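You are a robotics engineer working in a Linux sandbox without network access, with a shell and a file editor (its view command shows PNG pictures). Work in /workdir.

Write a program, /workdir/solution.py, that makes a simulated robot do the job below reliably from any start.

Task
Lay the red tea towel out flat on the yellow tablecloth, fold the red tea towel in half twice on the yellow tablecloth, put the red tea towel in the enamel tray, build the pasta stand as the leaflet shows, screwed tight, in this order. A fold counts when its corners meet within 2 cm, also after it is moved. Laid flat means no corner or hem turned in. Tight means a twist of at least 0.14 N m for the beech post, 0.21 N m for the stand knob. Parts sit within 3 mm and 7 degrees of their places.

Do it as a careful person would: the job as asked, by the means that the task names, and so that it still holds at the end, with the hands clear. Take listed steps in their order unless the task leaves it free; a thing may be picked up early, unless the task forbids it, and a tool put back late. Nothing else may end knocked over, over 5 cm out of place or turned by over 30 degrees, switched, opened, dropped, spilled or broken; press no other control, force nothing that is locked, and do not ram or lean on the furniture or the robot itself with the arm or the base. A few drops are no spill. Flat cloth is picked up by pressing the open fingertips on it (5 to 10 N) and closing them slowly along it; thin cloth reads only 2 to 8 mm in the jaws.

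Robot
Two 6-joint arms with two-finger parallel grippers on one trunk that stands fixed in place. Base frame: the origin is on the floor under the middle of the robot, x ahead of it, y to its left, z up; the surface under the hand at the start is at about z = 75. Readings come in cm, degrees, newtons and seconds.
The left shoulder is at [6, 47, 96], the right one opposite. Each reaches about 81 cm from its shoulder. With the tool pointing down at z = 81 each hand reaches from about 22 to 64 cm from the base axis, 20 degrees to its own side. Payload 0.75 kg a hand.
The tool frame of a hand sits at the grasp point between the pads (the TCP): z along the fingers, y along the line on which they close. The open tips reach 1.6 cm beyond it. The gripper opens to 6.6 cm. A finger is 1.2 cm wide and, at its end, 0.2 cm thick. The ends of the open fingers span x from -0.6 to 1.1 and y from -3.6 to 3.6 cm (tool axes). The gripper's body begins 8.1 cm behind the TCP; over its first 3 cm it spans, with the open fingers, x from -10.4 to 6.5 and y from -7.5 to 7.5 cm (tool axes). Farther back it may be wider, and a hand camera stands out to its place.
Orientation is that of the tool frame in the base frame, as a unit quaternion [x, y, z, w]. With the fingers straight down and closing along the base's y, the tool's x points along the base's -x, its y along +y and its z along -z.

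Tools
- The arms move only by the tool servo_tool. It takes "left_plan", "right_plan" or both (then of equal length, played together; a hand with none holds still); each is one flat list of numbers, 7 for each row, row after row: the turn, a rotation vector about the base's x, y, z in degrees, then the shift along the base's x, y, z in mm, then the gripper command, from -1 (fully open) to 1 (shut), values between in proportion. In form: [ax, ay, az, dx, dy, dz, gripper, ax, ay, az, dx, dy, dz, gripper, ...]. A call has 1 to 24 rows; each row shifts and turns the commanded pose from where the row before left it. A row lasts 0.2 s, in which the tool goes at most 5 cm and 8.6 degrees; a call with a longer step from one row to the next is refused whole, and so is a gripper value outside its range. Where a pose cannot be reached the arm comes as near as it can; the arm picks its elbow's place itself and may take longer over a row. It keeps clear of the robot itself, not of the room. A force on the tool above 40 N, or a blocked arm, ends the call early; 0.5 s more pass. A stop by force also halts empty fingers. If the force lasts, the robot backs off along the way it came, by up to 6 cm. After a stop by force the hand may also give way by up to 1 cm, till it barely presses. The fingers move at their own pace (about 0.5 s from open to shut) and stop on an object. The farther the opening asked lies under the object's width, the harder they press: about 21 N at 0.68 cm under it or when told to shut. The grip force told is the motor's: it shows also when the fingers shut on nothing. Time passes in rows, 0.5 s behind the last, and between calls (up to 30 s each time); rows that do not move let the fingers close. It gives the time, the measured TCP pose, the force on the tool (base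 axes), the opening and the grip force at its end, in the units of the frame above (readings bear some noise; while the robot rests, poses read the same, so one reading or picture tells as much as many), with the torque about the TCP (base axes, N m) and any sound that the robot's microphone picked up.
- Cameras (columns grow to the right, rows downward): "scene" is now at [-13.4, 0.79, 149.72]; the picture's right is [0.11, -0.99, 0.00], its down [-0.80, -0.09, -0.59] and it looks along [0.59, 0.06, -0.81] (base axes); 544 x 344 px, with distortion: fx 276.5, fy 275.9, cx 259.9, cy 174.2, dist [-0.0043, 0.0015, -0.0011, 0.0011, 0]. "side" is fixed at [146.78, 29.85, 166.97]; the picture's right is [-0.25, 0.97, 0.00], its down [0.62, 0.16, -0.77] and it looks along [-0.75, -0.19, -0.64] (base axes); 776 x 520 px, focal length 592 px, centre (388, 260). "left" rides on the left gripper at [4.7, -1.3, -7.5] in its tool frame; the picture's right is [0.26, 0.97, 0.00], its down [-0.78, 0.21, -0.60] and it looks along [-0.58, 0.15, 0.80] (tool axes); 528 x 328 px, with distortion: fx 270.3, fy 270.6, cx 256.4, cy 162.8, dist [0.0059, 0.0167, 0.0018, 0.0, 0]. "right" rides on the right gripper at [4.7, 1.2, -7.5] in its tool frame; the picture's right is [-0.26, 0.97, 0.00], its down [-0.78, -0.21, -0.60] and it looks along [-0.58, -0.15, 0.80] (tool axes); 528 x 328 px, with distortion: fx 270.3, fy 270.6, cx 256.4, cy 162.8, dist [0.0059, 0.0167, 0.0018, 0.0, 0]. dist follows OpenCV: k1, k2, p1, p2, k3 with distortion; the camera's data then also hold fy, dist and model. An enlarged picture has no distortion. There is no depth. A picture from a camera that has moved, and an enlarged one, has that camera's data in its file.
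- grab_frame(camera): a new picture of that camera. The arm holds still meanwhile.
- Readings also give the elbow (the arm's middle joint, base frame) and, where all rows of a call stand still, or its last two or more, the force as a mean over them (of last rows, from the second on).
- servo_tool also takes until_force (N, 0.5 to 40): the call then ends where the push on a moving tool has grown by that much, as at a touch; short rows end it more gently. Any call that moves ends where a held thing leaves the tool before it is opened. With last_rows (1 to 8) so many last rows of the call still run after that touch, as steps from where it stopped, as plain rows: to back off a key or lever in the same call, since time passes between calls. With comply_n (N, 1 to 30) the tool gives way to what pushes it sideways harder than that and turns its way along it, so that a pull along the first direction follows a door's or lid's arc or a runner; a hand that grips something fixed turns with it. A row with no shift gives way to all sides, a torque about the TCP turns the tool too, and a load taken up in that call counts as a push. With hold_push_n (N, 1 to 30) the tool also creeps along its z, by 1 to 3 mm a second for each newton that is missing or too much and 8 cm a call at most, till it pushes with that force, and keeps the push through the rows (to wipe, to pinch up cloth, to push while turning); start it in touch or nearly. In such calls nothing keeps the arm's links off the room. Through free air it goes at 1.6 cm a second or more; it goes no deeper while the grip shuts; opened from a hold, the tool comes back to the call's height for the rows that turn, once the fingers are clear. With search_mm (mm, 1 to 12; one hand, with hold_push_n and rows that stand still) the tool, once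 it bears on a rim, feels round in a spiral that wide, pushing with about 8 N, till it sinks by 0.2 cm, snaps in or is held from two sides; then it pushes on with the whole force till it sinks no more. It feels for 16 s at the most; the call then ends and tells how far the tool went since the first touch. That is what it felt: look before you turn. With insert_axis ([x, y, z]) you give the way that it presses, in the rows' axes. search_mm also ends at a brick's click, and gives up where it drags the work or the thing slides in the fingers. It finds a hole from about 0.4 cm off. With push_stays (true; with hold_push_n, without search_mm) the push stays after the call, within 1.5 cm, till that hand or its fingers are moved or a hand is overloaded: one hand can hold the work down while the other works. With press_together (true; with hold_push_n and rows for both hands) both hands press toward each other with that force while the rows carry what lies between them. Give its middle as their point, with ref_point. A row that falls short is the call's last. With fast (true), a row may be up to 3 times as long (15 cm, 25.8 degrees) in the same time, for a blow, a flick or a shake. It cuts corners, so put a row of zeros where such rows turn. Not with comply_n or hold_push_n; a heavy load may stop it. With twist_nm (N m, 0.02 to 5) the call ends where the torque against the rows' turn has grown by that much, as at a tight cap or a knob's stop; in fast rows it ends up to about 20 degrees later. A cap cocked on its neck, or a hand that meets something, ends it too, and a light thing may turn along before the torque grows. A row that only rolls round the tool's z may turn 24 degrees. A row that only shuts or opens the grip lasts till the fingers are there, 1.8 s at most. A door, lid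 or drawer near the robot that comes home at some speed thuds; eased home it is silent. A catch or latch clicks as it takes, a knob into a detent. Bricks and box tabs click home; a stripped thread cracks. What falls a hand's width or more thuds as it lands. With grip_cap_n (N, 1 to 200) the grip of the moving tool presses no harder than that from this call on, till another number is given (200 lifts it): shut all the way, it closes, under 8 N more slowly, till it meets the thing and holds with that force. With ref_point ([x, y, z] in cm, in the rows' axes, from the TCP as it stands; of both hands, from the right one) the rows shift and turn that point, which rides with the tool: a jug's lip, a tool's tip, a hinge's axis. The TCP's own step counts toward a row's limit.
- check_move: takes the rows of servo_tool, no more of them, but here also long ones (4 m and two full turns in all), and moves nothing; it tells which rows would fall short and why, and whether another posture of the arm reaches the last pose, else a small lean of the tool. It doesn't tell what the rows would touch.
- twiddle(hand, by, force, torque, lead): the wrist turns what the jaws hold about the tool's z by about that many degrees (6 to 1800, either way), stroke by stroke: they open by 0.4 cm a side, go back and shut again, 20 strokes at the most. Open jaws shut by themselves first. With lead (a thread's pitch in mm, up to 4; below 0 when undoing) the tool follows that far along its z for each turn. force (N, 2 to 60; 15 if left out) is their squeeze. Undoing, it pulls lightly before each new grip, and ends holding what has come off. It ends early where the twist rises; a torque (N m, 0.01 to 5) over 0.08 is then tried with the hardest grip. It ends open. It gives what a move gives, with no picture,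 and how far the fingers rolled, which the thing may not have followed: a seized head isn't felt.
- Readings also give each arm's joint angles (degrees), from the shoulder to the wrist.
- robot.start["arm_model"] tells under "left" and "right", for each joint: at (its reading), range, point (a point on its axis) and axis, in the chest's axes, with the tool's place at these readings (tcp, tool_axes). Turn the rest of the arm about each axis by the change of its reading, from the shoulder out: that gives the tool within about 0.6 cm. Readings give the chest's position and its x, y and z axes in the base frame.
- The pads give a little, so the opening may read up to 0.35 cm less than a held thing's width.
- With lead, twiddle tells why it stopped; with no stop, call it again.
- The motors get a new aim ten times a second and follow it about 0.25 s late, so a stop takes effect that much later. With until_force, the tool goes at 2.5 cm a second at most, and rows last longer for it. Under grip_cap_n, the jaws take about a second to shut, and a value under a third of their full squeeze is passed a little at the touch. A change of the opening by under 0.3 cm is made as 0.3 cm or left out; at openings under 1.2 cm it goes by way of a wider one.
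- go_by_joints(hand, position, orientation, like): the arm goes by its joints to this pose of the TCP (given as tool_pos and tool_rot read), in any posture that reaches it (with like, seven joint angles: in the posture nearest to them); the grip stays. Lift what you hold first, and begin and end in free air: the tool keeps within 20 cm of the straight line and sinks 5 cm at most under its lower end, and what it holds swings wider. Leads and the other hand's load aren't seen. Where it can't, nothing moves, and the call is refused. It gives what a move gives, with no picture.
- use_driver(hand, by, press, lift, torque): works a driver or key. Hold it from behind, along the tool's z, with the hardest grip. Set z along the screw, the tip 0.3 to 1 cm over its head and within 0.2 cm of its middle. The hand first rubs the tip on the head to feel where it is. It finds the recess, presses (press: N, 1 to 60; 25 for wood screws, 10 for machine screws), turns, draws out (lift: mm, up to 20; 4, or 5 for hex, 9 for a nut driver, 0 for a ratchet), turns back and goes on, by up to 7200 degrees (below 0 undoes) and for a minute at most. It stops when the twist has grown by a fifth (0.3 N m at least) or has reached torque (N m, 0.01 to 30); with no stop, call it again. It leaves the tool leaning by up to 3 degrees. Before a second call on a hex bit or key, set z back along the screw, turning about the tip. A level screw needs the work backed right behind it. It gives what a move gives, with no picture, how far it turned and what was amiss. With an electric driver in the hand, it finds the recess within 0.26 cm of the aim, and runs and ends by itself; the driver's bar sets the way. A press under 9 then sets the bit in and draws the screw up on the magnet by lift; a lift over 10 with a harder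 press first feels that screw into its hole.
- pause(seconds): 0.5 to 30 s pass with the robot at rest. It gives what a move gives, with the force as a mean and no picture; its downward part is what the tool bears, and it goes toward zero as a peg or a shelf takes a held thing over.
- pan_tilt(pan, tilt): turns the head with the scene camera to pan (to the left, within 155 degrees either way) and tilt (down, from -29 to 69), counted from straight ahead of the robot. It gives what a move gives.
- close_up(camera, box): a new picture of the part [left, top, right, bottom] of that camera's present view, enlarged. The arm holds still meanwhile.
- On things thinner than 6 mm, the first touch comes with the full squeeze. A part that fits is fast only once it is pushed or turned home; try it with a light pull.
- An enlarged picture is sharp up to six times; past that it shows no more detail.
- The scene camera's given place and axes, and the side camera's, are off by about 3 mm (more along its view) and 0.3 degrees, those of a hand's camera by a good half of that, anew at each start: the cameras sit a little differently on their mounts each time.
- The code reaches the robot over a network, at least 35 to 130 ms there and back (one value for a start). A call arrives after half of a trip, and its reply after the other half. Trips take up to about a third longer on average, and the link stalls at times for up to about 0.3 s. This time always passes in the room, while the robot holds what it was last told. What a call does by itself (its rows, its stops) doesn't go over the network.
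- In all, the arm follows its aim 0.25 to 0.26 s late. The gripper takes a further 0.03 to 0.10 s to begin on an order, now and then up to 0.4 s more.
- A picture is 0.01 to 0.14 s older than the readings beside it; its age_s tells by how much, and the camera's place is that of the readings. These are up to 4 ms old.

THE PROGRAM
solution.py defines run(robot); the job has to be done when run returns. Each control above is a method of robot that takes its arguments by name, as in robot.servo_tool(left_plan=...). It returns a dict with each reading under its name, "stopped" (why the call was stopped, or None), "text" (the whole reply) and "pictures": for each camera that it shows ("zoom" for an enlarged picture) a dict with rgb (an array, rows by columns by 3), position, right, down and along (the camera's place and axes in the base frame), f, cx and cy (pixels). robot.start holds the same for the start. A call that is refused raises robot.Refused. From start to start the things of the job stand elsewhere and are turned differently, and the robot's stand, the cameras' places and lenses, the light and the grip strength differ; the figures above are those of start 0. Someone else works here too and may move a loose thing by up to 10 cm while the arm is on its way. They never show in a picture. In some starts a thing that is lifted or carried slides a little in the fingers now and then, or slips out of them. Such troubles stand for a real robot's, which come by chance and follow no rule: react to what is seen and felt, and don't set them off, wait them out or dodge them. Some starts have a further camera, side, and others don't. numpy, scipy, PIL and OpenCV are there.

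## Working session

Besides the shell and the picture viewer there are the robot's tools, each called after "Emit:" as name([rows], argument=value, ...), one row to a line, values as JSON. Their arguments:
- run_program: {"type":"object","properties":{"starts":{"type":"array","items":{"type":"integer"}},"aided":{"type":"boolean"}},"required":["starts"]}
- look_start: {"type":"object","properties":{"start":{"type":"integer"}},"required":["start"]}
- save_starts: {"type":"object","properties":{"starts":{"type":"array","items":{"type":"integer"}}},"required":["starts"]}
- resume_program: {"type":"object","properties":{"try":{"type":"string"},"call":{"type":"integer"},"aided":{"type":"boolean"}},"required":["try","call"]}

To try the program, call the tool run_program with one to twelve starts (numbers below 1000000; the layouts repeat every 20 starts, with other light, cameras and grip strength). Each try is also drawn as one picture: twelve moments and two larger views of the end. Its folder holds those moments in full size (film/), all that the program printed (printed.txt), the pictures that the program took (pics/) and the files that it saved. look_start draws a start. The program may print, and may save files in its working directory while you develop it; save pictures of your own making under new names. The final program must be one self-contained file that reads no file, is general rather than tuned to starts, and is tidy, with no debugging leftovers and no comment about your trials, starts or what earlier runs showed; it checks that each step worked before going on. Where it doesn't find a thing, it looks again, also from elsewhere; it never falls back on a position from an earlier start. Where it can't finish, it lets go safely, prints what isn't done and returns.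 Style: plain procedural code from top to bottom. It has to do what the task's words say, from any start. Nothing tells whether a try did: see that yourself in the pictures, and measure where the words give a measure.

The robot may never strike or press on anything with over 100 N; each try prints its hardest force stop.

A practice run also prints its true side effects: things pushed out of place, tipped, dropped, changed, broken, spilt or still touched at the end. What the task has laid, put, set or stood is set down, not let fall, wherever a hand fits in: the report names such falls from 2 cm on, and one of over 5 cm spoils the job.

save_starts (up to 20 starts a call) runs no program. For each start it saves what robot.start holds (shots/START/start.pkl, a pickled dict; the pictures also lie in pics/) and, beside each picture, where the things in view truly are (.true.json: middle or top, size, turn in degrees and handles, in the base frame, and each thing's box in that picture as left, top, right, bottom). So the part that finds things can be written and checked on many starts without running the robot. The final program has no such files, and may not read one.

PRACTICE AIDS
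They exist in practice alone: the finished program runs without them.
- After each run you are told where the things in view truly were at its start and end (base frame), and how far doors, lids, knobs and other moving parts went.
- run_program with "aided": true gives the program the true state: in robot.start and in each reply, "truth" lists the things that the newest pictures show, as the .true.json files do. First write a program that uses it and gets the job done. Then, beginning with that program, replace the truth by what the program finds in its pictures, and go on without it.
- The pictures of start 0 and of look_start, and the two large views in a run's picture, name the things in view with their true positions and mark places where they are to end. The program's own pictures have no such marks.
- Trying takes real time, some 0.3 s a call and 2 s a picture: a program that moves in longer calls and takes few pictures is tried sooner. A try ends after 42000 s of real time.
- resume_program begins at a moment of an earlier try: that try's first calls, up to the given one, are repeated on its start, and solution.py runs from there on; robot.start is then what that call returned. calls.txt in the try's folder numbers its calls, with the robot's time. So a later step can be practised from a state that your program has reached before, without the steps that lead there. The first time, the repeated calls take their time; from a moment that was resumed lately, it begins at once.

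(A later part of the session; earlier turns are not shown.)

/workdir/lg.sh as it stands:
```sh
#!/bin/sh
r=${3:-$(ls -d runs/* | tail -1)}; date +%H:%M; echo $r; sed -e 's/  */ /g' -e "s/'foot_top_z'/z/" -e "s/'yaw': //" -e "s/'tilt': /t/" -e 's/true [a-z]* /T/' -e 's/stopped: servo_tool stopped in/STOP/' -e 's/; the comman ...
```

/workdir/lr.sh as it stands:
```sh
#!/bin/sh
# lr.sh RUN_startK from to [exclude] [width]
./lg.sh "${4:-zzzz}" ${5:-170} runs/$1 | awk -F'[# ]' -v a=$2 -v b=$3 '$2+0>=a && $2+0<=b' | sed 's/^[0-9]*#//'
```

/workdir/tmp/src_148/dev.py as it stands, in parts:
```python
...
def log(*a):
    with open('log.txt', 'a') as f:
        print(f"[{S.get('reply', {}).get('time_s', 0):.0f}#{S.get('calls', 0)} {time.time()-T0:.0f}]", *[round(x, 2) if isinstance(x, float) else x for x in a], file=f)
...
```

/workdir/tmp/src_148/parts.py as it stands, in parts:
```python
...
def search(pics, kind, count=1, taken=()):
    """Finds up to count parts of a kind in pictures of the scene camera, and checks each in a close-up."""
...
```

Emit:
run_program(starts=[140,141,142,143,144,145,146,147,148,149,170,171], aided=true)

```text
start 140: the program ran to its end; ended at 651 s after 367 calls; force stops 0; side effects: none; picture: runs/152_start140/film.png
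truly, at the start (base frame, cm): red tea towel middle [46.5, 27.3, 76.0], its own corners [[29.7, 34.5, 75.1], [28.4, 21.3, 75.1], [63.8, 21.8, 75.1], [61.5, 36.3, 75.1]], 51% lying open; yellow tablecloth top [58.6, 16.1, 75.0], turned -90.0 degrees; towel tray top [39.6, 48.6, 75.4], turned -75.0 degrees; marble foot middle [50.1, 3.1, 77.6], turned -90.0 degrees; walnut hub middle [34.6, 5.1, 77.0], turned -90.0 degrees; brass washer middle [49.1, -12.9, 76.9], turned -90.0 degrees; drying rod middle [36.1, -2.4, 77.1], turned -90.0 degrees; drying rod middle [36.1, -6.2, 77.1], turned -90.0 degrees; drying rod middle [36.1, -10.0, 77.1], turned -90.0 degrees; drying rod middle [36.1, -13.8, 77.1], turned -90.0 degrees; drying rod middle [36.1, -17.6, 77.1], turned -90.0 degrees; drying rod middle [36.1, -21.4, 77.1], turned -90.0 degrees; drying rod middle [36.1, -25.3, 77.1], turned -90.0 degrees; drying rod middle [36.1, -29.0, 77.1], turned -90.0 degrees; beech post middle [55.6, -17.8, 77.7], turned 0.0 degrees; stand knob middle [49.1, -20.9, 77.4], turned -90.0 degrees
truly, at the end (base frame, cm): red tea towel middle [38.0, 49.6, 75.8], its own corners [[44.5, 58.1, 76.5], [45.2, 59.1, 75.5], [44.9, 58.7, 75.8], [42.6, 58.4, 75.8]], 28% lying open; yellow tablecloth top [58.6, 16.1, 75.0], turned -90.0 degrees; towel tray top [40.1, 47.9, 75.4], turned -75.0 degrees; marble foot middle [50.1, 3.1, 77.6], turned -90.0 degrees; walnut hub middle [34.6, 5.1, 77.0], turned -90.0 degrees; brass washer middle [49.1, -12.9, 76.9], turned -90.0 degrees; drying rod middle [36.1, -2.5, 77.1], turned -90.0 degrees; drying rod middle [36.1, -6.3, 77.1], turned -90.0 degrees; drying rod middle [36.1, -10.1, 77.1], turned -90.0 degrees; drying rod middle [36.1,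 -13.9, 77.1], turned -90.0 degrees; drying rod middle [36.1, -17.7, 77.1], turned -90.0 degrees; drying rod middle [36.1, -21.5, 77.1], turned -90.0 degrees; drying rod middle [36.1, -25.3, 77.1], turned -90.0 degrees; drying rod middle [36.1, -29.1, 77.1], turned -90.0 degrees; beech post middle [55.6, -17.8, 77.7], turned 0.0 degrees; stand knob middle [49.1, -20.9, 77.4], turned -90.0 degrees
The folded towel is in the tray and the pasta stand is built.

start 141: the program ran to its end; ended at 687 s after 392 calls; force stops 0; side effects: none; picture: runs/152_start141/film.png
truly, at the start (base frame, cm): red tea towel middle [44.4, 25.1, 75.9], its own corners [[26.8, 29.2, 75.1], [27.8, 15.8, 75.1], [62.3, 22.8, 75.1], [57.6, 36.5, 75.1]], 52% lying open; yellow tablecloth top [58.6, 16.1, 75.0], turned -90.0 degrees; towel tray top [38.9, 52.2, 75.4], turned -88.0 degrees; marble foot middle [50.1, 3.1, 77.6], turned -90.0 degrees; walnut hub middle [34.6, 5.1, 77.0], turned -90.0 degrees; brass washer middle [49.1, -12.9, 76.9], turned -90.0 degrees; drying rod middle [36.1, -2.4, 77.1], turned -90.0 degrees; drying rod middle [36.1, -6.2, 77.1], turned -90.0 degrees; drying rod middle [36.1, -10.0, 77.1], turned -90.0 degrees; drying rod middle [36.1, -13.8, 77.1], turned -90.0 degrees; drying rod middle [36.1, -17.6, 77.1], turned -90.0 degrees; drying rod middle [36.1, -21.4, 77.1], turned -90.0 degrees; drying rod middle [36.1, -25.2, 77.1], turned -90.0 degrees; drying rod middle [36.1, -29.0, 77.1], turned -90.0 degrees; beech post middle [55.6, -17.8, 77.7], turned 0.0 degrees; stand knob middle [49.1, -20.9, 77.4], turned -90.0 degrees
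truly, at the end (base frame, cm): red tea towel middle [37.4, 53.1, 76.0], its own corners [[46.2, 59.6, 76.5], [45.7, 60.4, 75.5], [45.0, 60.4, 75.9], [44.8, 60.3, 76.2]], 26% lying open; yellow tablecloth top [58.6, 16.1, 75.0], turned -90.0 degrees; towel tray top [39.3, 50.9, 75.4], turned -88.0 degrees; marble foot middle [50.1, 3.1, 77.6], turned -90.0 degrees; walnut hub middle [35.5, 4.8, 77.0], turned -91.0 degrees; brass washer middle [49.1, -12.9, 76.9], turned -90.0 degrees; drying rod middle [36.1, -2.4, 77.1], turned -90.0 degrees; drying rod middle [36.1, -6.2, 77.1], turned -90.0 degrees; drying rod middle [36.1, -10.0, 77.1], turned -90.0 degrees; drying rod middle [36.1, -13.8, 77.1], turned -90.0 degrees; drying rod middle [36.1, -17.6, 77.1], turned -90.0 degrees; drying rod middle [36.1, -21.4, 77.1], turned -90.0 degrees; drying rod middle [36.1, -25.2, 77.1], turned -90.0 degrees; drying rod middle [36.1, -29.0, 77.1], turned -90.0 degrees; beech post middle [55.6, -17.7, 77.7], turned 0.0 degrees; stand knob middle [49.1, -20.9, 77.4], turned -90.0 degrees
Trying again: the towel does not lie flat.
The folded towel is in the tray and the pasta stand is built.

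start 142: the program ran to its end; ended at 713 s after 432 calls; force stops 4, the hardest at 50 N; side effects: none; picture: runs/152_start142/film.png
truly, at the start (base frame, cm): red tea towel middle [39.4, 23.3, 76.2], its own corners [[22.1, 29.7, 75.1], [22.0, 16.5, 75.1], [56.8, 18.7, 75.1], [54.0, 33.0, 75.1]], 48% lying open; yellow tablecloth top [58.6, 16.1, 75.0], turned -90.0 degrees; towel tray top [41.1, 51.1, 75.4], turned -90.0 degrees; marble foot middle [50.1, 3.1, 77.6], turned -90.0 degrees; walnut hub middle [34.6, 5.1, 77.0], turned -90.0 degrees; brass washer middle [49.1, -12.9, 76.9], turned -90.0 degrees; drying rod middle [36.1, -2.4, 77.1], turned -90.0 degrees; drying rod middle [36.1, -6.2, 77.1], turned -90.0 degrees; drying rod middle [36.1, -10.0, 77.1], turned -90.0 degrees; drying rod middle [36.1, -13.8, 77.1], turned -90.0 degrees; drying rod middle [36.1, -17.6, 77.1], turned -90.0 degrees; drying rod middle [36.1, -21.4, 77.1], turned -90.0 degrees; drying rod middle [36.1, -25.2, 77.1], turned -90.0 degrees; drying rod middle [36.1, -29.0, 77.1], turned -90.0 degrees; beech post middle [55.6, -17.8, 77.7], turned 0.0 degrees; stand knob middle [49.1, -20.9, 77.4], turned -90.0 degrees
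truly, at the end (base frame, cm): red tea towel middle [42.8, 52.7, 75.8], its own corners [[51.5, 59.1, 76.1], [51.9, 59.8, 76.2], [51.2, 59.7, 76.0], [50.6, 59.8, 76.1]], 27% lying open; yellow tablecloth top [58.6, 16.1, 75.0], turned -90.0 degrees; towel tray top [41.2, 51.0, 75.4], turned -90.0 degrees; marble foot middle [50.1, 3.1, 77.6], turned -90.0 degrees; walnut hub middle [34.6, 5.1, 77.0], turned -90.0 degrees; brass washer middle [49.1, -12.9, 76.9], turned -90.0 degrees; drying rod middle [36.1, -2.4, 77.1], turned -90.0 degrees; drying rod middle [36.1, -6.2, 77.1], turned -90.0 degrees; drying rod middle [36.1, -10.0, 77.1], turned -90.0 degrees; drying rod middle [36.1, -13.8, 77.1], turned -90.0 degrees; drying rod middle [36.1, -17.6, 77.1], turned -90.0 degrees; drying rod middle [36.1, -21.4, 77.1], turned -90.0 degrees; drying rod middle [36.1, -25.2, 77.1], turned -90.0 degrees; drying rod middle [36.1, -29.0, 77.1], turned -90.0 degrees; beech post middle [55.6, -17.8, 77.7], turned 0.0 degrees; stand knob middle [49.1, -20.9, 77.4], turned -90.0 degrees
The folded towel is in the tray and the pasta stand is built.

start 143: the program ran to its end; ended at 525 s after 299 calls; force stops 0; side effects: none; picture: runs/152_start143/film.png
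truly, at the start (base frame, cm): red tea towel middle [46.3, 26.5, 75.9], its own corners [[29.9, 33.9, 75.1], [28.1, 20.8, 75.1], [63.4, 20.1, 75.1], [61.7, 34.9, 75.1]], 51% lying open; yellow tablecloth top [58.6, 16.1, 75.0], turned -90.0 degrees; towel tray top [41.3, 52.3, 75.4], turned -93.0 degrees; marble foot middle [50.1, 3.1, 77.6], turned -90.0 degrees; walnut hub middle [34.6, 5.1, 77.0], turned -90.0 degrees; brass washer middle [49.1, -12.9, 76.9], turned -90.0 degrees; drying rod middle [36.1, -2.4, 77.1], turned -90.0 degrees; drying rod middle [36.1, -6.2, 77.1], turned -90.0 degrees; drying rod middle [36.1, -10.0, 77.1], turned -90.0 degrees; drying rod middle [36.1, -13.8, 77.1], turned -90.0 degrees; drying rod middle [36.1, -17.6, 77.1], turned -90.0 degrees; drying rod middle [36.1, -21.4, 77.1], turned -90.0 degrees; drying rod middle [36.1, -25.2, 77.1], turned -90.0 degrees; drying rod middle [36.1, -29.0, 77.1], turned -90.0 degrees; beech post middle [55.6, -17.8, 77.7], turned 0.0 degrees; stand knob middle [49.1, -20.9, 77.4], turned -90.0 degrees
truly, at the end (base frame, cm): red tea towel middle [28.3, 21.6, 73.8], its own corners [[41.9, 30.3, 75.1], [21.8, 31.2, 67.6], [19.9, 30.3, 67.3], [41.4, 29.6, 75.5]], 40% lying open; yellow tablecloth top [58.6, 16.1, 75.0], turned -90.0 degrees; towel tray top [41.3, 51.5, 75.4], turned -94.0 degrees; marble foot middle [50.1, 3.1, 77.6], turned -90.0 degrees; walnut hub middle [34.6, 5.1, 77.0], turned -90.0 degrees; brass washer middle [49.1, -12.9, 76.9], turned -90.0 degrees; drying rod middle [36.1, -2.5, 77.1], turned -90.0 degrees; drying rod middle [36.1, -6.3, 77.1], turned -90.0 degrees; drying rod middle [36.1, -10.1, 77.1], turned -90.0 degrees; drying rod middle [36.1,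 -13.9, 77.1], turned -90.0 degrees; drying rod middle [36.1, -17.7, 77.1], turned -90.0 degrees; drying rod middle [36.1, -21.5, 77.1], turned -90.0 degrees; drying rod middle [36.1, -25.3, 77.1], turned -90.0 degrees; drying rod middle [36.1, -29.1, 77.1], turned -90.0 degrees; beech post middle [55.6, -17.8, 77.7], turned 0.0 degrees; stand knob middle [49.1, -20.9, 77.4], turned -90.0 degrees
Trying again: the towel does not lie flat.
Trying again: the towel is not where both hands reach it.
Trying again: the towel does not lie evenly.
The folded towel is in the tray and the pasta stand is built.

start 144: the program ran to its end; ended at 712 s after 413 calls; force stops 0; side effects: none; picture: runs/152_start144/film.png
truly, at the start (base frame, cm): red tea towel middle [41.8, 24.1, 75.9], its own corners [[25.4, 31.3, 75.1], [23.8, 18.0, 75.1], [59.0, 18.5, 75.1], [56.8, 32.9, 75.1]], 52% lying open; yellow tablecloth top [58.6, 16.1, 75.0], turned -90.0 degrees; towel tray top [40.9, 46.1, 75.4], turned -87.0 degrees; marble foot middle [50.1, 3.1, 77.6], turned -90.0 degrees; walnut hub middle [34.6, 5.1, 77.0], turned -90.0 degrees; brass washer middle [49.1, -12.9, 76.9], turned -90.0 degrees; drying rod middle [36.1, -2.4, 77.1], turned -90.0 degrees; drying rod middle [36.1, -6.2, 77.1], turned -90.0 degrees; drying rod middle [36.1, -10.0, 77.1], turned -90.0 degrees; drying rod middle [36.1, -13.8, 77.1], turned -90.0 degrees; drying rod middle [36.1, -17.6, 77.1], turned -90.0 degrees; drying rod middle [36.1, -21.4, 77.1], turned -90.0 degrees; drying rod middle [36.1, -25.2, 77.1], turned -90.0 degrees; drying rod middle [36.1, -29.0, 77.1], turned -90.0 degrees; beech post middle [55.6, -17.8, 77.7], turned 0.0 degrees; stand knob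 middle [49.1, -20.9, 77.4], turned -90.0 degrees
truly, at the end (base frame, cm): red tea towel middle [39.7, 48.3, 75.8], its own corners [[48.4, 52.4, 77.6], [49.1, 55.1, 75.7], [48.4, 54.9, 75.8], [48.1, 55.6, 75.8]], 26% lying open; yellow tablecloth top [58.6, 16.1, 75.0], turned -90.0 degrees; towel tray top [41.1, 46.1, 75.4], turned -86.0 degrees; marble foot middle [50.1, 3.1, 77.6], turned -90.0 degrees; walnut hub middle [34.6, 5.1, 77.0], turned -90.0 degrees; brass washer middle [49.1, -12.9, 76.9], turned -90.0 degrees; drying rod middle [36.1, -2.4, 77.1], turned -90.0 degrees; drying rod middle [36.1, -6.2, 77.1], turned -90.0 degrees; drying rod middle [36.1, -10.0, 77.1], turned -90.0 degrees; drying rod middle [36.1, -13.8, 77.1], turned -90.0 degrees; drying rod middle [36.1, -17.6, 77.1], turned -90.0 degrees; drying rod middle [36.1, -21.4, 77.1], turned -90.0 degrees; drying rod middle [36.1, -25.2, 77.1], turned -90.0 degrees; drying rod middle [36.1, -29.0, 77.1], turned -90.0 degrees; beech post middle [55.6, -17.8, 77.7], turned 0.0 degrees; stand knob middle [49.1, -20.9, 77.4], turned -90.0 degrees
Trying again: the towel does not lie flat.
Trying again: the towel does not lie flat.
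The folded towel is in the tray and the pasta stand is built.

start 145: the program ran to its end; ended at 965 s after 533 calls; force stops 0; side effects: towel tray was pushed out of place; picture: runs/152_start145/film.png
truly, at the start (base frame, cm): red tea towel middle [47.1, 25.1, 76.2], its own corners [[30.8, 33.2, 75.1], [29.1, 20.2, 75.1], [63.6, 18.9, 75.1], [62.8, 33.0, 75.1]], 48% lying open; yellow tablecloth top [58.6, 16.1, 75.0], turned -90.0 degrees; towel tray top [40.6, 48.4, 75.4], turned -86.0 degrees; marble foot middle [50.1, 3.1, 77.6], turned -90.0 degrees; walnut hub middle [34.6, 5.1, 77.0], turned -90.0 degrees; brass washer middle [49.1, -12.9, 76.9], turned -90.0 degrees; drying rod middle [36.1, -2.4, 77.1], turned -90.0 degrees; drying rod middle [36.1, -6.2, 77.1], turned -90.0 degrees; drying rod middle [36.1, -10.0, 77.1], turned -90.0 degrees; drying rod middle [36.1, -13.8, 77.1], turned -90.0 degrees; drying rod middle [36.1, -17.6, 77.1], turned -90.0 degrees; drying rod middle [36.1, -21.4, 77.1], turned -90.0 degrees; drying rod middle [36.1, -25.2, 77.1], turned -90.0 degrees; drying rod middle [36.1, -29.0, 77.1], turned -90.0 degrees; beech post middle [55.6, -17.8, 77.7], turned 0.0 degrees; stand knob middle [49.1, -20.9, 77.4], turned -90.0 degrees
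truly, at the end (base frame, cm): red tea towel middle [33.4, 23.5, 75.5], its own corners [[28.0, 31.1, 76.5], [27.4, 31.6, 75.2], [27.5, 34.0, 75.2], [27.1, 33.8, 75.1]], 28% lying open; yellow tablecloth top [58.6, 16.1, 75.0], turned -90.0 degrees; towel tray top [53.7, 61.3, 75.4], turned -2.0 degrees; marble foot middle [50.1, 3.1, 77.6], turned -90.0 degrees; walnut hub middle [34.6, 5.1, 77.0], turned -90.0 degrees; brass washer middle [49.1, -12.9, 76.9], turned -90.0 degrees; drying rod middle [36.1, -2.5, 77.1], turned -90.0 degrees; drying rod middle [36.1, -6.3, 77.1], turned -90.0 degrees; drying rod middle [36.1, -10.1, 77.1], turned -90.0 degrees; drying rod middle [36.1, -13.9, 77.1], turned -90.0 degrees; drying rod middle [36.1, -17.7, 77.1], turned -90.0 degrees; drying rod middle [36.1, -21.5, 77.1], turned -90.0 degrees; drying rod middle [36.1, -25.3, 77.1], turned -90.0 degrees; drying rod middle [36.1, -29.1, 77.1], turned -90.0 degrees; beech post middle [55.6, -17.8, 77.7], turned 0.0 degrees; stand knob middle [49.1, -20.9, 77.4], turned -90.0 degrees
Trying again: the towel does not lie flat.
Trying again: the towel does not lie flat.
Trying again: the towel does not lie flat.
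Trying again: the towel does not lie flat.
CRASH time limit

start 146: the program ran to its end; ended at 728 s after 406 calls; force stops 0; side effects: none; picture: runs/152_start146/film.png
truly, at the start (base frame, cm): red tea towel middle [46.7, 21.2, 75.9], its own corners [[29.3, 26.4, 75.1], [29.5, 13.0, 75.1], [64.4, 17.7, 75.1], [60.4, 31.8, 75.1]], 51% lying open; yellow tablecloth top [58.6, 11.1, 75.0], turned -90.0 degrees; towel tray top [41.5, 43.1, 75.4], turned -89.0 degrees; marble foot middle [50.1, -1.9, 77.6], turned -90.0 degrees; walnut hub middle [34.6, 0.1, 77.0], turned -90.0 degrees; brass washer middle [49.1, -17.9, 76.9], turned -90.0 degrees; drying rod middle [36.1, -7.4, 77.1], turned -90.0 degrees; drying rod middle [36.1, -11.2, 77.1], turned -90.0 degrees; drying rod middle [36.1, -15.0, 77.1], turned -90.0 degrees; drying rod middle [36.1, -18.8, 77.1], turned -90.0 degrees; drying rod middle [36.1, -22.6, 77.1], turned -90.0 degrees; drying rod middle [36.1, -26.4, 77.1], turned -90.0 degrees; drying rod middle [36.1, -30.2, 77.1], turned -90.0 degrees; drying rod middle [36.1, -34.0, 77.1], turned -90.0 degrees; beech post middle [55.6, -22.8, 77.7], turned 0.0 degrees; stand knob middle [49.1, -25.9, 77.4], turned -90.0 degrees
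truly, at the end (base frame, cm): red tea towel middle [40.7, 48.9, 76.8], its own corners [[30.3, 55.7, 75.7], [43.3, 63.9, 76.1], [50.6, 37.9, 75.6], [50.9, 48.3, 76.8]], 35% lying open; yellow tablecloth top [58.6, 11.1, 75.0], turned -90.0 degrees; towel tray top [41.5, 42.9, 75.4], turned -87.0 degrees; marble foot middle [50.1, -1.9, 77.6], turned -90.0 degrees; walnut hub middle [34.6, 0.1, 77.0], turned -90.0 degrees; brass washer middle [49.1, -17.9, 76.9], turned -90.0 degrees; drying rod middle [36.1, -7.4, 77.1], turned -90.0 degrees; drying rod middle [36.1, -11.2, 77.1], turned -90.0 degrees; drying rod middle [36.1, -15.0, 77.1], turned -90.0 degrees; drying rod middle [36.1, -18.8, 77.1], turned -90.0 degrees; drying rod middle [36.1, -22.6, 77.1], turned -90.0 degrees; drying rod middle [36.1, -26.4, 77.1], turned -90.0 degrees; drying rod middle [36.1, -30.2, 77.1], turned -90.0 degrees; drying rod middle [36.1, -34.0, 77.1], turned -90.0 degrees; beech post middle [55.6, -22.8, 77.7], turned 0.0 degrees; stand knob middle [49.1, -25.9, 77.4], turned -90.0 degrees
Trying again: the towel does not lie flat.
Trying again: the towel does not lie flat.
The folded towel is in the tray and the pasta stand is built.

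start 147: the program ran to its end; ended at 696 s after 430 calls; force stops 4, the hardest at 66 N; side effects: none; picture: runs/152_start147/film.png
truly, at the start (base frame, cm): red tea towel middle [41.6, 25.1, 76.1], its own corners [[24.3, 31.3, 75.1], [24.4, 18.0, 75.1], [59.0, 20.9, 75.1], [56.0, 35.0, 75.1]], 49% lying open; yellow tablecloth top [58.6, 16.1, 75.0], turned -90.0 degrees; towel tray top [40.8, 50.9, 75.4], turned -93.0 degrees; marble foot middle [50.1, 3.1, 77.6], turned -90.0 degrees; walnut hub middle [34.6, 5.1, 77.0], turned -90.0 degrees; brass washer middle [49.1, -12.9, 76.9], turned -90.0 degrees; drying rod middle [36.1, -2.4, 77.1], turned -90.0 degrees; drying rod middle [36.1, -6.2, 77.1], turned -90.0 degrees; drying rod middle [36.1, -10.0, 77.1], turned -90.0 degrees; drying rod middle [36.1, -13.8, 77.1], turned -90.0 degrees; drying rod middle [36.1, -17.6, 77.1], turned -90.0 degrees; drying rod middle [36.1, -21.4, 77.1], turned -90.0 degrees; drying rod middle [36.1, -25.2, 77.1], turned -90.0 degrees; drying rod middle [36.1, -29.0, 77.1], turned -90.0 degrees; beech post middle [55.6, -17.8, 77.7], turned 0.0 degrees; stand knob middle [49.1, -20.9, 77.4], turned -90.0 degrees
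truly, at the end (base frame, cm): red tea towel middle [40.0, 52.7, 75.9], its own corners [[49.7, 57.4, 76.3], [49.6, 58.6, 76.3], [49.0, 58.6, 76.2], [48.5, 58.5, 76.2]], 27% lying open; yellow tablecloth top [58.6, 16.1, 75.0], turned -90.0 degrees; towel tray top [41.2, 50.1, 75.4], turned -93.0 degrees; marble foot middle [50.1, 3.1, 77.6], turned -90.0 degrees; walnut hub middle [35.5, 4.9, 77.0], turned -91.0 degrees; brass washer middle [49.1, -12.9, 76.9], turned -90.0 degrees; drying rod middle [36.1, -2.4, 77.1], turned -90.0 degrees; drying rod middle [36.1, -6.2, 77.1], turned -90.0 degrees; drying rod middle [36.1, -10.0, 77.1], turned -90.0 degrees; drying rod middle [36.1, -13.8, 77.1], turned -90.0 degrees; drying rod middle [36.1, -17.6, 77.1], turned -90.0 degrees; drying rod middle [36.1, -21.4, 77.1], turned -90.0 degrees; drying rod middle [36.1, -25.2, 77.1], turned -90.0 degrees; drying rod middle [36.1, -29.0, 77.1], turned -90.0 degrees; beech post middle [55.6, -17.8, 77.7], turned 0.0 degrees; stand knob middle [49.1, -20.9, 77.4], turned -90.0 degrees
The folded towel is in the tray and the pasta stand is built.

start 148: the program ran to its end; ended at 323 s after 194 calls; force stops 0; side effects: none; picture: runs/152_start148/film.png
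truly, at the start (base frame, cm): red tea towel middle [41.6, 25.3, 75.9], its own corners [[24.1, 30.5, 75.1], [24.5, 17.0, 75.1], [59.3, 22.1, 75.1], [55.5, 35.9, 75.1]], 52% lying open; yellow tablecloth top [58.6, 16.1, 75.0], turned -90.0 degrees; towel tray top [39.6, 52.8, 75.4], turned -81.0 degrees; marble foot middle [50.1, 3.1, 77.6], turned -90.0 degrees; walnut hub middle [34.6, 5.1, 77.0], turned -90.0 degrees; brass washer middle [49.1, -12.9, 76.9], turned -90.0 degrees; drying rod middle [36.1, -2.4, 77.1], turned -90.0 degrees; drying rod middle [36.1, -6.2, 77.1], turned -90.0 degrees; drying rod middle [36.1, -10.0, 77.1], turned -90.0 degrees; drying rod middle [36.1, -13.8, 77.1], turned -90.0 degrees; drying rod middle [36.1, -17.6, 77.1], turned -90.0 degrees; drying rod middle [36.1, -21.4, 77.1], turned -90.0 degrees; drying rod middle [36.1, -25.2, 77.1], turned -90.0 degrees; drying rod middle [36.1, -29.0, 77.1], turned -90.0 degrees; beech post middle [55.6, -17.8, 77.7], turned 0.0 degrees; stand knob middle [49.1, -20.9, 77.4], turned -90.0 degrees
truly, at the end (base frame, cm): red tea towel middle [36.1, 27.8, 74.7], its own corners [[21.7, 43.7, 71.2], [21.4, 16.2, 69.1], [53.0, 12.8, 75.1], [55.2, 40.1, 75.1]], 93% lying open; yellow tablecloth top [58.6, 16.1, 75.0], turned -90.0 degrees; towel tray top [39.7, 52.8, 75.4], turned -81.0 degrees; marble foot middle [50.1, 3.1, 77.6], turned -90.0 degrees; walnut hub middle [34.6, 5.1, 77.0], turned -90.0 degrees; brass washer middle [49.1, -12.9, 76.9], turned -90.0 degrees; drying rod middle [36.1, -2.4, 77.1], turned -90.0 degrees; drying rod middle [36.1, -6.2, 77.1], turned -90.0 degrees; drying rod middle [36.1, -10.0, 77.1], turned -90.0 degrees; drying rod middle [36.1,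 -13.8, 77.1], turned -90.0 degrees; drying rod middle [36.1, -17.6, 77.1], turned -90.0 degrees; drying rod middle [36.1, -21.4, 77.1], turned -90.0 degrees; drying rod middle [36.1, -25.2, 77.1], turned -90.0 degrees; drying rod middle [36.1, -29.0, 77.1], turned -90.0 degrees; beech post middle [55.6, -17.8, 77.7], turned 0.0 degrees; stand knob middle [49.1, -20.9, 77.4], turned -90.0 degrees
Trying again: the towel does not lie flat.
Trying again: the towel is not where both hands reach it.
Trying again: the towel does not lie evenly.
The folded towel is in the tray and the pasta stand is built.

start 149: the program ran to its end; ended at 508 s after 290 calls; force stops 0; side effects: none; picture: runs/152_start149/film.png
truly, at the start (base frame, cm): red tea towel middle [40.1, 26.7, 76.1], its own corners [[22.6, 31.7, 75.1], [22.9, 18.9, 75.1], [57.8, 23.1, 75.1], [54.2, 37.1, 75.1]], 49% lying open; yellow tablecloth top [58.6, 16.1, 75.0], turned -90.0 degrees; towel tray top [38.7, 49.9, 75.4], turned -98.0 degrees; marble foot middle [50.1, 3.1, 77.6], turned -90.0 degrees; walnut hub middle [34.6, 5.1, 77.0], turned -90.0 degrees; brass washer middle [49.1, -12.9, 76.9], turned -90.0 degrees; drying rod middle [36.1, -2.4, 77.1], turned -90.0 degrees; drying rod middle [36.1, -6.2, 77.1], turned -90.0 degrees; drying rod middle [36.1, -10.0, 77.1], turned -90.0 degrees; drying rod middle [36.1, -13.8, 77.1], turned -90.0 degrees; drying rod middle [36.1, -17.6, 77.1], turned -90.0 degrees; drying rod middle [36.1, -21.4, 77.1], turned -90.0 degrees; drying rod middle [36.1, -25.2, 77.1], turned -90.0 degrees; drying rod middle [36.1, -29.0, 77.1], turned -90.0 degrees; beech post middle [55.6, -17.8, 77.7], turned 0.0 degrees; stand knob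 middle [49.1, -20.9, 77.4], turned -90.0 degrees
truly, at the end (base frame, cm): red tea towel middle [28.2, 21.9, 73.7], its own corners [[41.7, 30.6, 75.4], [21.8, 31.5, 67.7], [19.7, 31.1, 67.4], [41.5, 29.6, 75.8]], 40% lying open; yellow tablecloth top [58.6, 16.1, 75.0], turned -90.0 degrees; towel tray top [38.5, 49.5, 75.4], turned -98.0 degrees; marble foot middle [50.1, 3.1, 77.6], turned -90.0 degrees; walnut hub middle [34.6, 5.1, 77.0], turned -90.0 degrees; brass washer middle [49.1, -12.9, 76.9], turned -90.0 degrees; drying rod middle [36.1, -2.4, 77.1], turned -90.0 degrees; drying rod middle [36.1, -6.2, 77.1], turned -90.0 degrees; drying rod middle [36.1, -10.0, 77.1], turned -90.0 degrees; drying rod middle [36.1, -13.8, 77.1], turned -90.0 degrees; drying rod middle [36.1, -17.6, 77.1], turned -90.0 degrees; drying rod middle [36.1, -21.4, 77.1], turned -90.0 degrees; drying rod middle [36.1, -25.2, 77.1], turned -90.0 degrees; drying rod middle [36.1, -29.0, 77.1], turned -90.0 degrees; beech post middle [55.6, -17.8, 77.7], turned 0.0 degrees; stand knob middle [49.1, -20.9, 77.4], turned -90.0 degrees
Trying again: the towel is not where both hands reach it.
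Trying again: the towel does not lie evenly.
The folded towel is in the tray and the pasta stand is built.

start 170: the program ran to its end; ended at 631 s after 397 calls; force stops 2, the hardest at 40 N; side effects: none; picture: runs/152_start170/film.png
truly, at the start (base frame, cm): red tea towel middle [44.8, 18.8, 75.9], its own corners [[28.4, 26.0, 75.1], [26.4, 12.9, 75.1], [62.0, 13.3, 75.1], [59.8, 27.6, 75.1]], 52% lying open; yellow tablecloth top [58.6, 11.1, 75.0], turned -90.0 degrees; towel tray top [41.8, 47.4, 75.4], turned -86.0 degrees; marble foot middle [50.1, -1.9, 77.6], turned -90.0 degrees; walnut hub middle [34.6, 0.1, 77.0], turned -90.0 degrees; brass washer middle [49.1, -17.9, 76.9], turned -90.0 degrees; drying rod middle [36.1, -7.4, 77.1], turned -90.0 degrees; drying rod middle [36.1, -11.2, 77.1], turned -90.0 degrees; drying rod middle [36.1, -15.0, 77.1], turned -90.0 degrees; drying rod middle [36.1, -18.8, 77.1], turned -90.0 degrees; drying rod middle [36.1, -22.6, 77.1], turned -90.0 degrees; drying rod middle [36.1, -26.4, 77.1], turned -90.0 degrees; drying rod middle [36.1, -30.2, 77.1], turned -90.0 degrees; drying rod middle [36.1, -34.0, 77.1], turned -90.0 degrees; beech post middle [55.6, -22.8, 77.7], turned 0.0 degrees; stand knob middle [49.1, -25.9, 77.4], turned -90.0 degrees
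truly, at the end (base frame, cm): red tea towel middle [42.1, 49.0, 75.8], its own corners [[50.0, 56.3, 76.1], [50.4, 56.8, 75.6], [50.2, 56.8, 75.8], [48.9, 57.1, 75.8]], 28% lying open; yellow tablecloth top [58.6, 11.1, 75.0], turned -90.0 degrees; towel tray top [42.1, 47.6, 75.4], turned -86.0 degrees; marble foot middle [50.1, -1.9, 77.6], turned -90.0 degrees; walnut hub middle [34.6, 0.1, 77.0], turned -90.0 degrees; brass washer middle [49.1, -17.9, 76.9], turned -90.0 degrees; drying rod middle [36.1, -7.4, 77.1], turned -90.0 degrees; drying rod middle [36.1, -11.2, 77.1], turned -90.0 degrees; drying rod middle [36.1, -15.0, 77.1], turned -90.0 degrees; drying rod middle [36.1, -18.8, 77.1], turned -90.0 degrees; drying rod middle [36.1, -22.6, 77.1], turned -90.0 degrees; drying rod middle [36.1, -26.4, 77.1], turned -90.0 degrees; drying rod middle [36.1, -30.2, 77.1], turned -90.0 degrees; drying rod middle [36.1, -34.0, 77.1], turned -90.0 degrees; beech post middle [55.6, -22.8, 77.7], turned 0.0 degrees; stand knob middle [49.1, -25.9, 77.4], turned -90.0 degrees
The folded towel is in the tray and the pasta stand is built.

start 171: the program ran to its end; ended at 663 s after 406 calls; force stops 0; side effects: none; picture: runs/152_start171/film.png
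truly, at the start (base frame, cm): red tea towel middle [43.0, 24.6, 76.1], its own corners [[25.3, 29.0, 75.1], [26.4, 16.0, 75.1], [60.8, 22.0, 75.1], [56.5, 35.7, 75.1]], 48% lying open; yellow tablecloth top [58.6, 16.1, 75.0], turned -90.0 degrees; towel tray top [41.4, 50.8, 75.4], turned -88.0 degrees; marble foot middle [50.1, 3.1, 77.6], turned -90.0 degrees; walnut hub middle [32.1, 5.6, 77.0], turned 169.0 degrees; brass washer middle [49.1, -12.9, 76.9], turned -90.0 degrees; drying rod middle [36.1, -2.4, 77.1], turned -90.0 degrees; drying rod middle [36.1, -6.2, 77.1], turned -90.0 degrees; drying rod middle [36.1, -10.0, 77.1], turned -90.0 degrees; drying rod middle [36.1, -13.8, 77.1], turned -90.0 degrees; drying rod middle [36.1, -17.6, 77.1], turned -90.0 degrees; drying rod middle [36.1, -21.4, 77.1], turned -90.0 degrees; drying rod middle [36.1, -25.2, 77.1], turned -90.0 degrees; drying rod middle [36.1, -29.0, 77.1], turned -90.0 degrees; beech post middle [55.6, -17.8, 77.7], turned 0.0 degrees; stand knob middle [49.1, -20.9, 77.4], turned -90.0 degrees
truly, at the end (base frame, cm): red tea towel middle [36.2, 74.2, 74.6], its own corners [[41.4, 79.2, 68.1], [41.5, 77.8, 67.6], [41.5, 78.7, 67.9], [40.0, 79.3, 67.2]], 22% lying open; yellow tablecloth top [58.6, 16.1, 75.0], turned -90.0 degrees; towel tray top [41.7, 50.9, 75.4], turned -88.0 degrees; marble foot middle [50.1, 3.1, 77.6], turned -90.0 degrees; walnut hub middle [32.2, 5.6, 77.0], turned 169.0 degrees; brass washer middle [49.1, -12.9, 76.9], turned -90.0 degrees; drying rod middle [36.1, -2.4, 77.1], turned -90.0 degrees; drying rod middle [36.1, -6.2, 77.1], turned -90.0 degrees; drying rod middle [36.1, -10.0, 77.1], turned -90.0 degrees; drying rod middle [36.1,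 -13.8, 77.1], turned -90.0 degrees; drying rod middle [36.1, -17.6, 77.1], turned -90.0 degrees; drying rod middle [36.1, -21.4, 77.1], turned -90.0 degrees; drying rod middle [36.1, -25.2, 77.1], turned -90.0 degrees; drying rod middle [36.1, -29.0, 77.1], turned -90.0 degrees; beech post middle [55.6, -17.8, 77.7], turned 0.0 degrees; stand knob middle [49.1, -20.9, 77.4], turned -90.0 degrees
Trying again: the hand did not get hold of the towel's corners.
Trying again: the hand did not get hold of the towel's corners.
The folded towel is in the tray and the pasta stand is built.
```

```bash
cd /workdir
cat > sm.py <<'E'
import sys,glob,re,os
for d in sorted(glob.glob(f'runs/{sys.argv[1]}_*')):
    if not os.path.exists(d+'/log.txt'): continue
    out=[]
    for l in open(d+'/log.txt'):
        m=re.match(r'\[\d+#(\d+) \d+\]\s*(.*)',l)
        if not m: continue
        c,t=m.groups()
        if t.startswith('VARIANT'): out.append(t[8:]+' |')
        elif t.startswith('checkpoint') and t.split()[1].rstrip('bcdef') in ('flat','fold1','fold2','in','even1','even2'): out.append(f'{t.split()[1].upper()}#{c}')
        elif t.startswith('SWING'): out.append('s'+re.sub(r'\s+',',',re.search(r'excess \[\s*([^]]*?)\s*\]',t)[1]))
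        elif t.startswith('shut'): out.append('o'+'/'.join(re.findall(r' o([\d.]+)',t)))
        elif t.startswith('OVERLAP'): w=t.split(); out.append(f'({w[3]},{w[5]}){w[-1]}')
        elif re.match('ERR (CLAMPED|HANGS|IN|END)',t): w=t.split(); out.append(w[1][0]+w[2][1:])
        elif t.startswith('EVEN') and 'False' in t: out.append('NO')
        elif t.startswith('AGAIN'): out.append('A' if 'lie flat' in t else f'[{c} {t[6:46]}]')
        elif t.startswith(('PASS failed','FAILED','CRASH')): out.append(f'[{c} {t[:70]}]')
        elif t.startswith('stopped'): out.append(f'stop#{c}')
    print(d.split('start')[1],*out)
E
python3 sm.py 152
```

```text
140 8 20 4.6 | FLAT#101 o0.22/0.22 s0.18,0.42 FOLD1#156 (-0.0,-0.3)W0.4 (-0.0,-0.2)W0.4 (0.1,-0.1)W0.9 (0.1,-0.2)W0.9 EVEN1#191 o0.67/0.98 s0.05,0.39 FOLD2#271 (1.4,0.5)W2.6 (1.4,0.5)W2.4 (0.4,0.1)W2.2 EVEN2#297 C1.8 H1.8 I2.5 IN#339 (1.1,-0.2)W2.4 (0.8,-0.4)W2.7 E2.7
141 12 20 4.2 | stop#77 stop#78 A FLAT#138 o0.73/0.65 s-1.06,-0.66 s0.52,0.67 s0.2,0.24 FOLD1#201 (-0.1,-0.1)W0.3 (-0.1,-0.1)W0.3 (0.1,0.2)W1.0 (0.1,0.2)W0.8 EVEN1#236 o0.6/0.42 s-0.05,0.32 FOLD2#295 (1.4,0.5)W2.3 (1.4,0.5)W2.3 (0.5,0.1)W1.2 EVEN2#321 C1.4 H1.5 I3.1 IN#363 (0.9,0.3)W3.0 (0.8,0.1)W1.6 E1.6
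142 8 0 3.8 | FLAT#114 o0.47/0.62 s0.65,0.48 s0.15,0.77 s-0.42,-0.71 s0.11,0.14 FOLD1#179 (0.0,-0.0)W0.2 (0.1,0.1)W0.1 (0.1,0.1)W1.3 (0.2,0.1)W0.8 EVEN1#214 o0.65/0.99 s0.29,0.56 s0.21,0.43 FOLD2#276 (1.3,0.2)W1.9 (1.3,0.2)W1.9 (0.4,-0.2)W1.0 EVEN2#302 C1.5 H1.3 I1.3 IN#340 (1.2,-1.6)W1.3 (1.0,-0.2)W1.3 stop#370 (1.1,-0.2)W1.4 stop#383 (1.1,-0.2)W1.4 stop#396 (1.1,-0.2)W1.3 stop#409 (1.2,-0.2)W1.3 E1.3
143 12 0 4.6 | A FLAT#138 o0.26/0.7 s0.57,0.48 s0.24,0.11 FOLD1#196 (-0.1,-0.1)W0.5 (-0.0,-0.0)W0.5 (0.1,0.2)W0.5 (0.2,0.2)W0.5 EVEN1#231 [286 the towel is not where both hands reach ] [288 the towel does not lie evenly] [289 PASS failed the towel does not lie evenly] E2.1
144 8 20 4.2 | A A FLAT#174 o0.65/0.22 s0.58,0.09 FOLD1#229 (0.0,-0.5)W0.6 (0.1,-0.5)W0.6 (0.0,-0.1)W0.9 (0.0,-0.0)W0.9 EVEN1#264 o0.4/0.43 s0.72,0.99 s0.17,0.44 FOLD2#317 (1.0,0.6)W3.7 (1.0,0.6)W3.8 (0.5,0.2)W3.1 EVEN2#343 C3.1 H3.2 I3.6 IN#384 (0.8,-0.3)W3.6 (0.8,0.2)W3.7 E3.7
145 12 20 3.8 | A A stop#150 A stop#195 A FLAT#317 o0.22/0.59 s-1.15,-1.1 s-1.36,-1.07 s-1.48,-1.1 s-1.69,-1.02 FOLD1#380 (-0.1,-0.1)W1.9 (-0.1,-0.1)W1.8 (2.7,0.8)W3.5 (2.7,0.8)W3.5 (2.2,0.9)W3.1 (2.3,1.0)W3.5 (1.7,0.6)W3.0 (1.8,0.6)W3.6 NO EVEN1#460 o0.33/1.07 s1.33,1.11 s0.46,0.83 s0.,0. FOLD2#515 (0.2,0.1)W3.3 (0.2,0.1)W3.2 EVEN2#530 [533 CRASH time limit]
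146 8 0 4.6 | A stop#109 A FLAT#170 o0.5/0.45 s0.61,0.97 s-0.21,0.58 FOLD1#213 (0.3,0.4)W1.4 (0.1,0.2)W0.9 (0.3,-0.5)W1.0 (0.3,-0.4)W1.0 EVEN1#248 o0.75/1.07 s0.61,0.83 s0.3,0.41 FOLD2#311 (2.0,1.0)W3.1 (2.2,1.4)W3.1 (1.8,1.2)W3.2 (0.9,0.6)W3.4 EVEN2#353 C3.4 H11.3 I11.6 IN#393 [396 PASS failed the towel is not in the tray] E10.5
147 12 0 4.2 | FLAT#103 o0.67/0.65 s0.72,0.5 s0.42,0.11 FOLD1#171 (0.3,0.1)W0.7 (0.0,-0.2)W0.3 (0.2,-0.1)W1.6 (0.2,-0.1)W1.4 EVEN1#206 o0.74/0.74 s0.13,0.36 FOLD2#275 (1.4,0.3)W2.1 (1.5,0.3)W2.1 (0.3,-0.3)W1.1 EVEN2#301 C1.8 H1.6 I1.2 IN#335 (1.4,0.0)W1.4 (1.3,0.0)W1.6 stop#365 (1.3,-0.1)W1.6 stop#378 (1.3,-0.0)W1.6 stop#391 (1.3,0.0)W1.6 stop#404 (1.3,0.0)W1.6 NO E1.6
148 8 20 3.8 | A FLAT#133 [181 the towel is not where both hands reach ] [183 the towel does not lie evenly] [184 PASS failed the towel does not lie evenly]
149 12 20 4.6 | FLAT#119 o0.72/0.72 s-0.18,0.4 FOLD1#188 (-0.0,-0.2)W0.4 (-0.1,-0.1)W0.4 (0.0,-0.3)W0.6 (0.1,-0.2)W0.8 EVEN1#223 [277 the towel is not where both hands reach ] [279 the towel does not lie evenly] [280 PASS failed the towel does not lie evenly] E2.2
170 8 20 4.6 | FLAT#100 o0.72/0.7 s-0.57,0. FOLD1#148 (-0.2,-0.2)W1.2 (-0.2,-0.2)W1.2 (0.1,-1.0)W0.7 (0.0,-1.2)W0.7 EVEN1#183 o0.29/0.88 s0.9,0.92 s0.42,0.22 FOLD2#235 (1.9,0.5)W2.4 (2.0,0.5)W2.7 (0.5,-0.2)W1.3 EVEN2#262 C1.3 H2.1 I1.5 IN#303 (1.2,-1.6)W1.5 (1.2,-0.2)W1.6 stop#333 (1.1,-0.3)W1.5 stop#347 (1.2,-0.3)W1.5 (1.1,-0.3)W1.6 (1.1,-0.5)W1.5 E1.5
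171 12 20 4.2 | FLAT#114 o0.69/0.46 s0.72,0.83 s-1.02,-0.13 s-0.49,0.56 FOLD1#170 (-0.0,0.1)W1.5 (-0.0,0.1)W1.5 (-0.0,-0.2)W0.9 (-0.0,-0.3)W0.9 EVEN1#205 o0.89/0.3 s1.17,0.32 s0.4,-0.07 FOLD2#262 (1.2,0.3)W2.3 (1.2,0.3)W2.2 (1.0,0.5)W1.9 EVEN2#287 [333 the hand did not get hold of the towel's] [372 the hand did not get hold of the towel's] [395 PASS failed the hand did not get hold of the towel's corners] E2.2
```

```bash
cd /workdir; sed -n 462,474p src/towel.py; ./lr.sh 152_start143 236 288 "vacated|bear" | sed -e 's/ right \[.*//' | cut -c1-190; ./lr.sh 152_start148 134 183 "vacated|bear" | sed -e 's/ right \[.*//' | cut -c1-190;  ./lr.sh 152_start149 230 280  | grep " out"
```

```text
        elif corners[1, 0] > goal[0] + 5:
            slide(corners, goal - vec(0.3, 0.7, 0), np.clip(ASKEW - yaw, -4, 0))
        elif apart(corners[1], centre) > REACH - 1.3 or corners[1, 1] < S["board"]:
            stroke(inside_corner(corners, 1) + np.array([ORIGIN, goal - corners[1]]))
        else:
            return towel
    raise Failed("the towel is not where both hands reach it")


def sides_at(towel, back):
    """Where the towel's right and left side are, that far from its far edge."""
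    corners, outline = towel["corners"], towel["outline"]
    v = unit(corners[2] - corners[1])
236 vacated 0.0
238 bear left [47.7 20.5 75.4] t0.05 o0.0 F[-5.1 3.9 6.3]
239 stroked left [36.9 14.2 75.3] t-0.20 o0.0 F[6.8 -3.2 7.6]
240 stroked left [35.3 13.9 75.3] t-0.09 o0.0 F[3.8 -2.9 -1.3]
243 seen 27.3 32.1 75.2 | 27.2 31.4 75.5 | 54.6 29.1 75.7 | 55.1 29.9 75.1 | open 0.53 top 76.4 seen (24.6 13.4) (52.2 11.2) (54.6 29.2) (27.1 31.5)
243 out -7.58 [40.01 12.4 75.] 0.7 63.45
243 slide 0.0 1.26 36.68 21.55 24.22 22.08
245 vacated 0.0
247 bear left [36.7 21.5 75.3] t0.27 o0.0 F[-3.9 3.9 5.7]
248 stroked left [25.5 21.1 75.3] t0.10 o0.0 F[5.3 -3.6 8.3]
249 stroked left [24.4 21.5 75.3] t-0.63 o0.0 F[2.9 -5.3 1.5]
252 seen 22.1 31.6 67.9 | 20.2 30.9 68.0 | 42.5 29.2 75.5 | 43.1 30.1 75.1 | open 0.41 top 76.4 seen (21.4 12.9) (40.1 11.2) (42.5 29.2) (21.4 31.1)
252 out -7.86 [40.03 12.4 75.] 0.7 56.17
254 vacated 0.0
256 bear left [38.4 13.3 75.3] t0.22 o0.0 F[-4.4 5.2 5.6]
257 stroked left [38.7 13.6 75.3] t-0.14 o0.0 F[4. -6.7 2.5]
258 stroked left [38.8 14.6 75.5] t-0.04 o0.0 F[4.6 -5.9 -3.5]
261 seen 22.2 31.6 67.9 | 20.4 30.8 67.9 | 42.5 29.4 75.6 | 43.0 30.1 75.1 | open 0.41 top 76.0 seen (21.2 12.8) (40.3 11.3) (42.5 29.2) (21.6 30.9)
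261 out -6.76 [39.95 12.4 75.] 0.69 56.51
263 vacated 0.0
265 bear left [38.6 13.5 75.3] t-0.04 o0.0 F[-4.2 4.9 5.6]
266 stroked left [38.6 13.7 75.3] t-0.15 o0.0 F[6. -7.6 2.4]
267 stroked left [38.7 14.4 75.8] t0.25 o0.0 F[4.2 -4.4 -3.7]
270 seen 22.2 31.4 67.9 | 20.5 30.6 67.9 | 42.5 29.4 75.5 | 43.0 30.1 75.1 | open 0.41 top 75.9 seen (21.2 12.6) (40.4 11.2) (42.4 29.3) (21.9 30.9)
270 out -6.31 [39.91 12.4 75.] 0.68 56.43
272 vacated 0.0
274 bear left [38.8 13.3 75.3] t0.02 o0.0 F[-4.2 4.8 6.]
275 stroked left [38.6 13.7 75.3] t0.01 o0.0 F[4.3 -6.8 2.3]
276 stroked left [38.5 14.4 75.4] t-0.13 o0.0 F[2.7 -4.5 -0.1]
279 seen 22.2 31.4 67.9 | 20.4 30.4 67.8 | 42.4 29.4 75.6 | 42.9 30.1 75.1 | open 0.41 top 75.9 seen (21.3 12.5) (40.5 11.4) (42.2 29.2) (22.0 30.9)
279 out -5.6 [39.84 12.4 75.] 0.68 56.72
281 vacated 0.0
283 bear left [39. 13.2 75.3] t0.07 o0.0 F[-2. 2.8 5.5]
284 stroked left [38.4 13.8 75.3] t-0.16 o0.0 F[5. -6.3 3.7]
285 stroked left [38.4 14.5 75.5] t-0.06 o0.0 F[4.3 -5.2 -0.3]
286 AGAIN the towel is not where both hands reach it
288 seen 22.2 31.4 67.6 | 20.3 30.6 67.3 | 41.8 29.9 75.5 | 42.3 30.6 75.1 | open 0.4 top 76.0 seen (21.3 12.8) (40.1 11.7) (41.9 29.8) (21.5 31.1)
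288 sides [18.86 18.21 20.42 18.32] 0.69 0.67
288 ERR now W2.1 01:2.1(1.9,0.9,0.3) 32:0.9(0.5,0.7,-0.4)
288 AGAIN the towel does not lie evenly
134 seen 27.3 14.2 75.1 | 65.1 15.3 75.1 | 63.7 42.9 75.1 | 26.2 41.4 75.1 | open 1.0 top 75.9 seen (27.8 13.4) (64.8 14.1) (63.5 42.3) (27.1 40.6)
134 sides [37.04 28.23 36.47 27.26] 0.44 0.95
135 seen 27.3 14.2 75.1 | 65.1 15.3 75.1 | 63.7 42.9 75.1 | 26.2 41.4 75.1 | open 1.0 top 75.9 seen (27.7 13.3) (64.8 14.3) (63.5 42.3) (27.1 40.6)
135 out 2.66 [37.76 11.8 75.] 0.38 76.82
135 slide -8.66 1.01 35.63 24.34 26.49 26.16
137 vacated 0.0
139 bear left [35.5 24.4 74.9] t0.07 o0.0 F[0.8 -0.4 2.7]
140 stroked left [27.6 25.5 74.9] t0.02 o0.0 F[5.9 -3.5 8.1]
141 stroked left [26.6 25.8 74.9] t-0.27 o0.0 F[2.8 -1.3 0.7]
144 seen 21.6 16.4 70.4 | 54.9 13.2 75.1 | 57.0 40.6 75.1 | 20.5 43.9 73.0 | open 0.98 top 75.7 seen (22.0 15.3) (54.7 12.4) (56.6 40.1) (21.8 42.5)
144 out -3.87 [38.57 11.8 75.] 0.45 67.55
144 slide -2.13 0.52 27.62 24.56 25.54 24.96
146 vacated 0.0
148 bear left [27.7 24.7 74.9] t-0.01 o0.0 F[0.2 -0.7 3.8]
149 stroked left [26.3 24.6 74.9] t0.05 o0.0 F[5.1 -3.4 3.7]
150 stroked left [25.7 24.5 75.1] t-0.02 o0.0 F[3. -2. -4.3]
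153 seen 21.9 16.4 69.1 | 53.4 13.1 75.1 | 55.6 40.4 75.1 | 22.0 44.0 71.1 | open 0.93 top 75.8 seen (21.8 15.5) (53.1 12.2) (55.2 40.0) (21.7 43.2)
153 out -4.42 [38.63 11.8 75.] 0.45 66.24
153 slide -1.58 1.4 25.56 40.81 25.44 41.18
155 vacated 0.0
157 bear left [25.5 40.9 75.3] t0.09 o0.0 F[0.9 -0.1 2.9]
160 seen 21.8 16.4 69.0 | 53.4 13.1 75.1 | 55.6 40.4 75.1 | 22.0 44.0 71.1 | open 0.93 top 75.6 seen (21.8 15.5) (53.1 12.3) (55.2 40.0) (21.7 43.1)
160 out -4.22 [38.61 11.8 75.] 0.45 66.4
160 slide -1.78 1.47 25.55 26.97 25.01 27.32
162 vacated 0.0
165 bear left [25.8 26.6 76.] t-0.26 o0.0 F[1.5 -2.2 -0.4]
166 stroked left [25.3 27.2 75.8] t-0.04 o0.0 F[3. -1.6 -3.4]
169 seen 21.8 16.4 69.0 | 53.4 13.1 75.1 | 55.6 40.4 75.1 | 22.0 44.0 71.1 | open 0.93 top 75.6 seen (21.8 15.5) (53.1 12.0) (55.2 39.9) (21.7 43.0)
169 out -4.45 [38.63 11.8 75.] 0.45 66.09
169 slide -1.55 1.1 25.58 40.66 25.45 41.2
171 vacated 0.0
173 bear left [25.6 40.7 75.4] t-0.03 o0.0 F[1.1 0. 3.1]
176 seen 21.8 16.4 69.0 | 53.4 13.1 75.1 | 55.6 40.4 75.1 | 22.0 44.0 71.1 | open 0.93 top 75.6 seen (21.8 15.5) (53.1 12.1) (55.2 39.9) (21.7 43.0)
176 out -4.4 [38.63 11.8 75.] 0.45 66.16
176 slide -1.6 1.21 25.58 40.66 25.46 41.15
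178 vacated 0.0
180 bear left [25.7 40.7 75.5] t-0.05 o0.0 F[-0.4 0.6 3.2]
181 AGAIN the towel is not where both hands reach it
183 seen 21.8 16.4 69.0 | 53.4 13.1 75.1 | 55.6 40.4 75.1 | 22.0 44.0 71.1 | open 0.93 top 75.6 seen (21.8 15.5) (53.1 12.2) (55.2 39.9) (21.7 43.0)
183 sides [31.48 27.78 33.62 27.54] 0.77 0.84
183 AGAIN the towel does not lie evenly
235 out -8.19 [40.18 12.2 75.] 0.7 63.13
244 out -7.85 [40.15 12.2 75.] 0.7 56.2
253 out -6.24 [40.02 12.2 75.] 0.68 56.36
262 out -5.67 [39.97 12.2 75.] 0.67 56.63
271 out -4.85 [39.9 12.2 75.] 0.67 56.67
```

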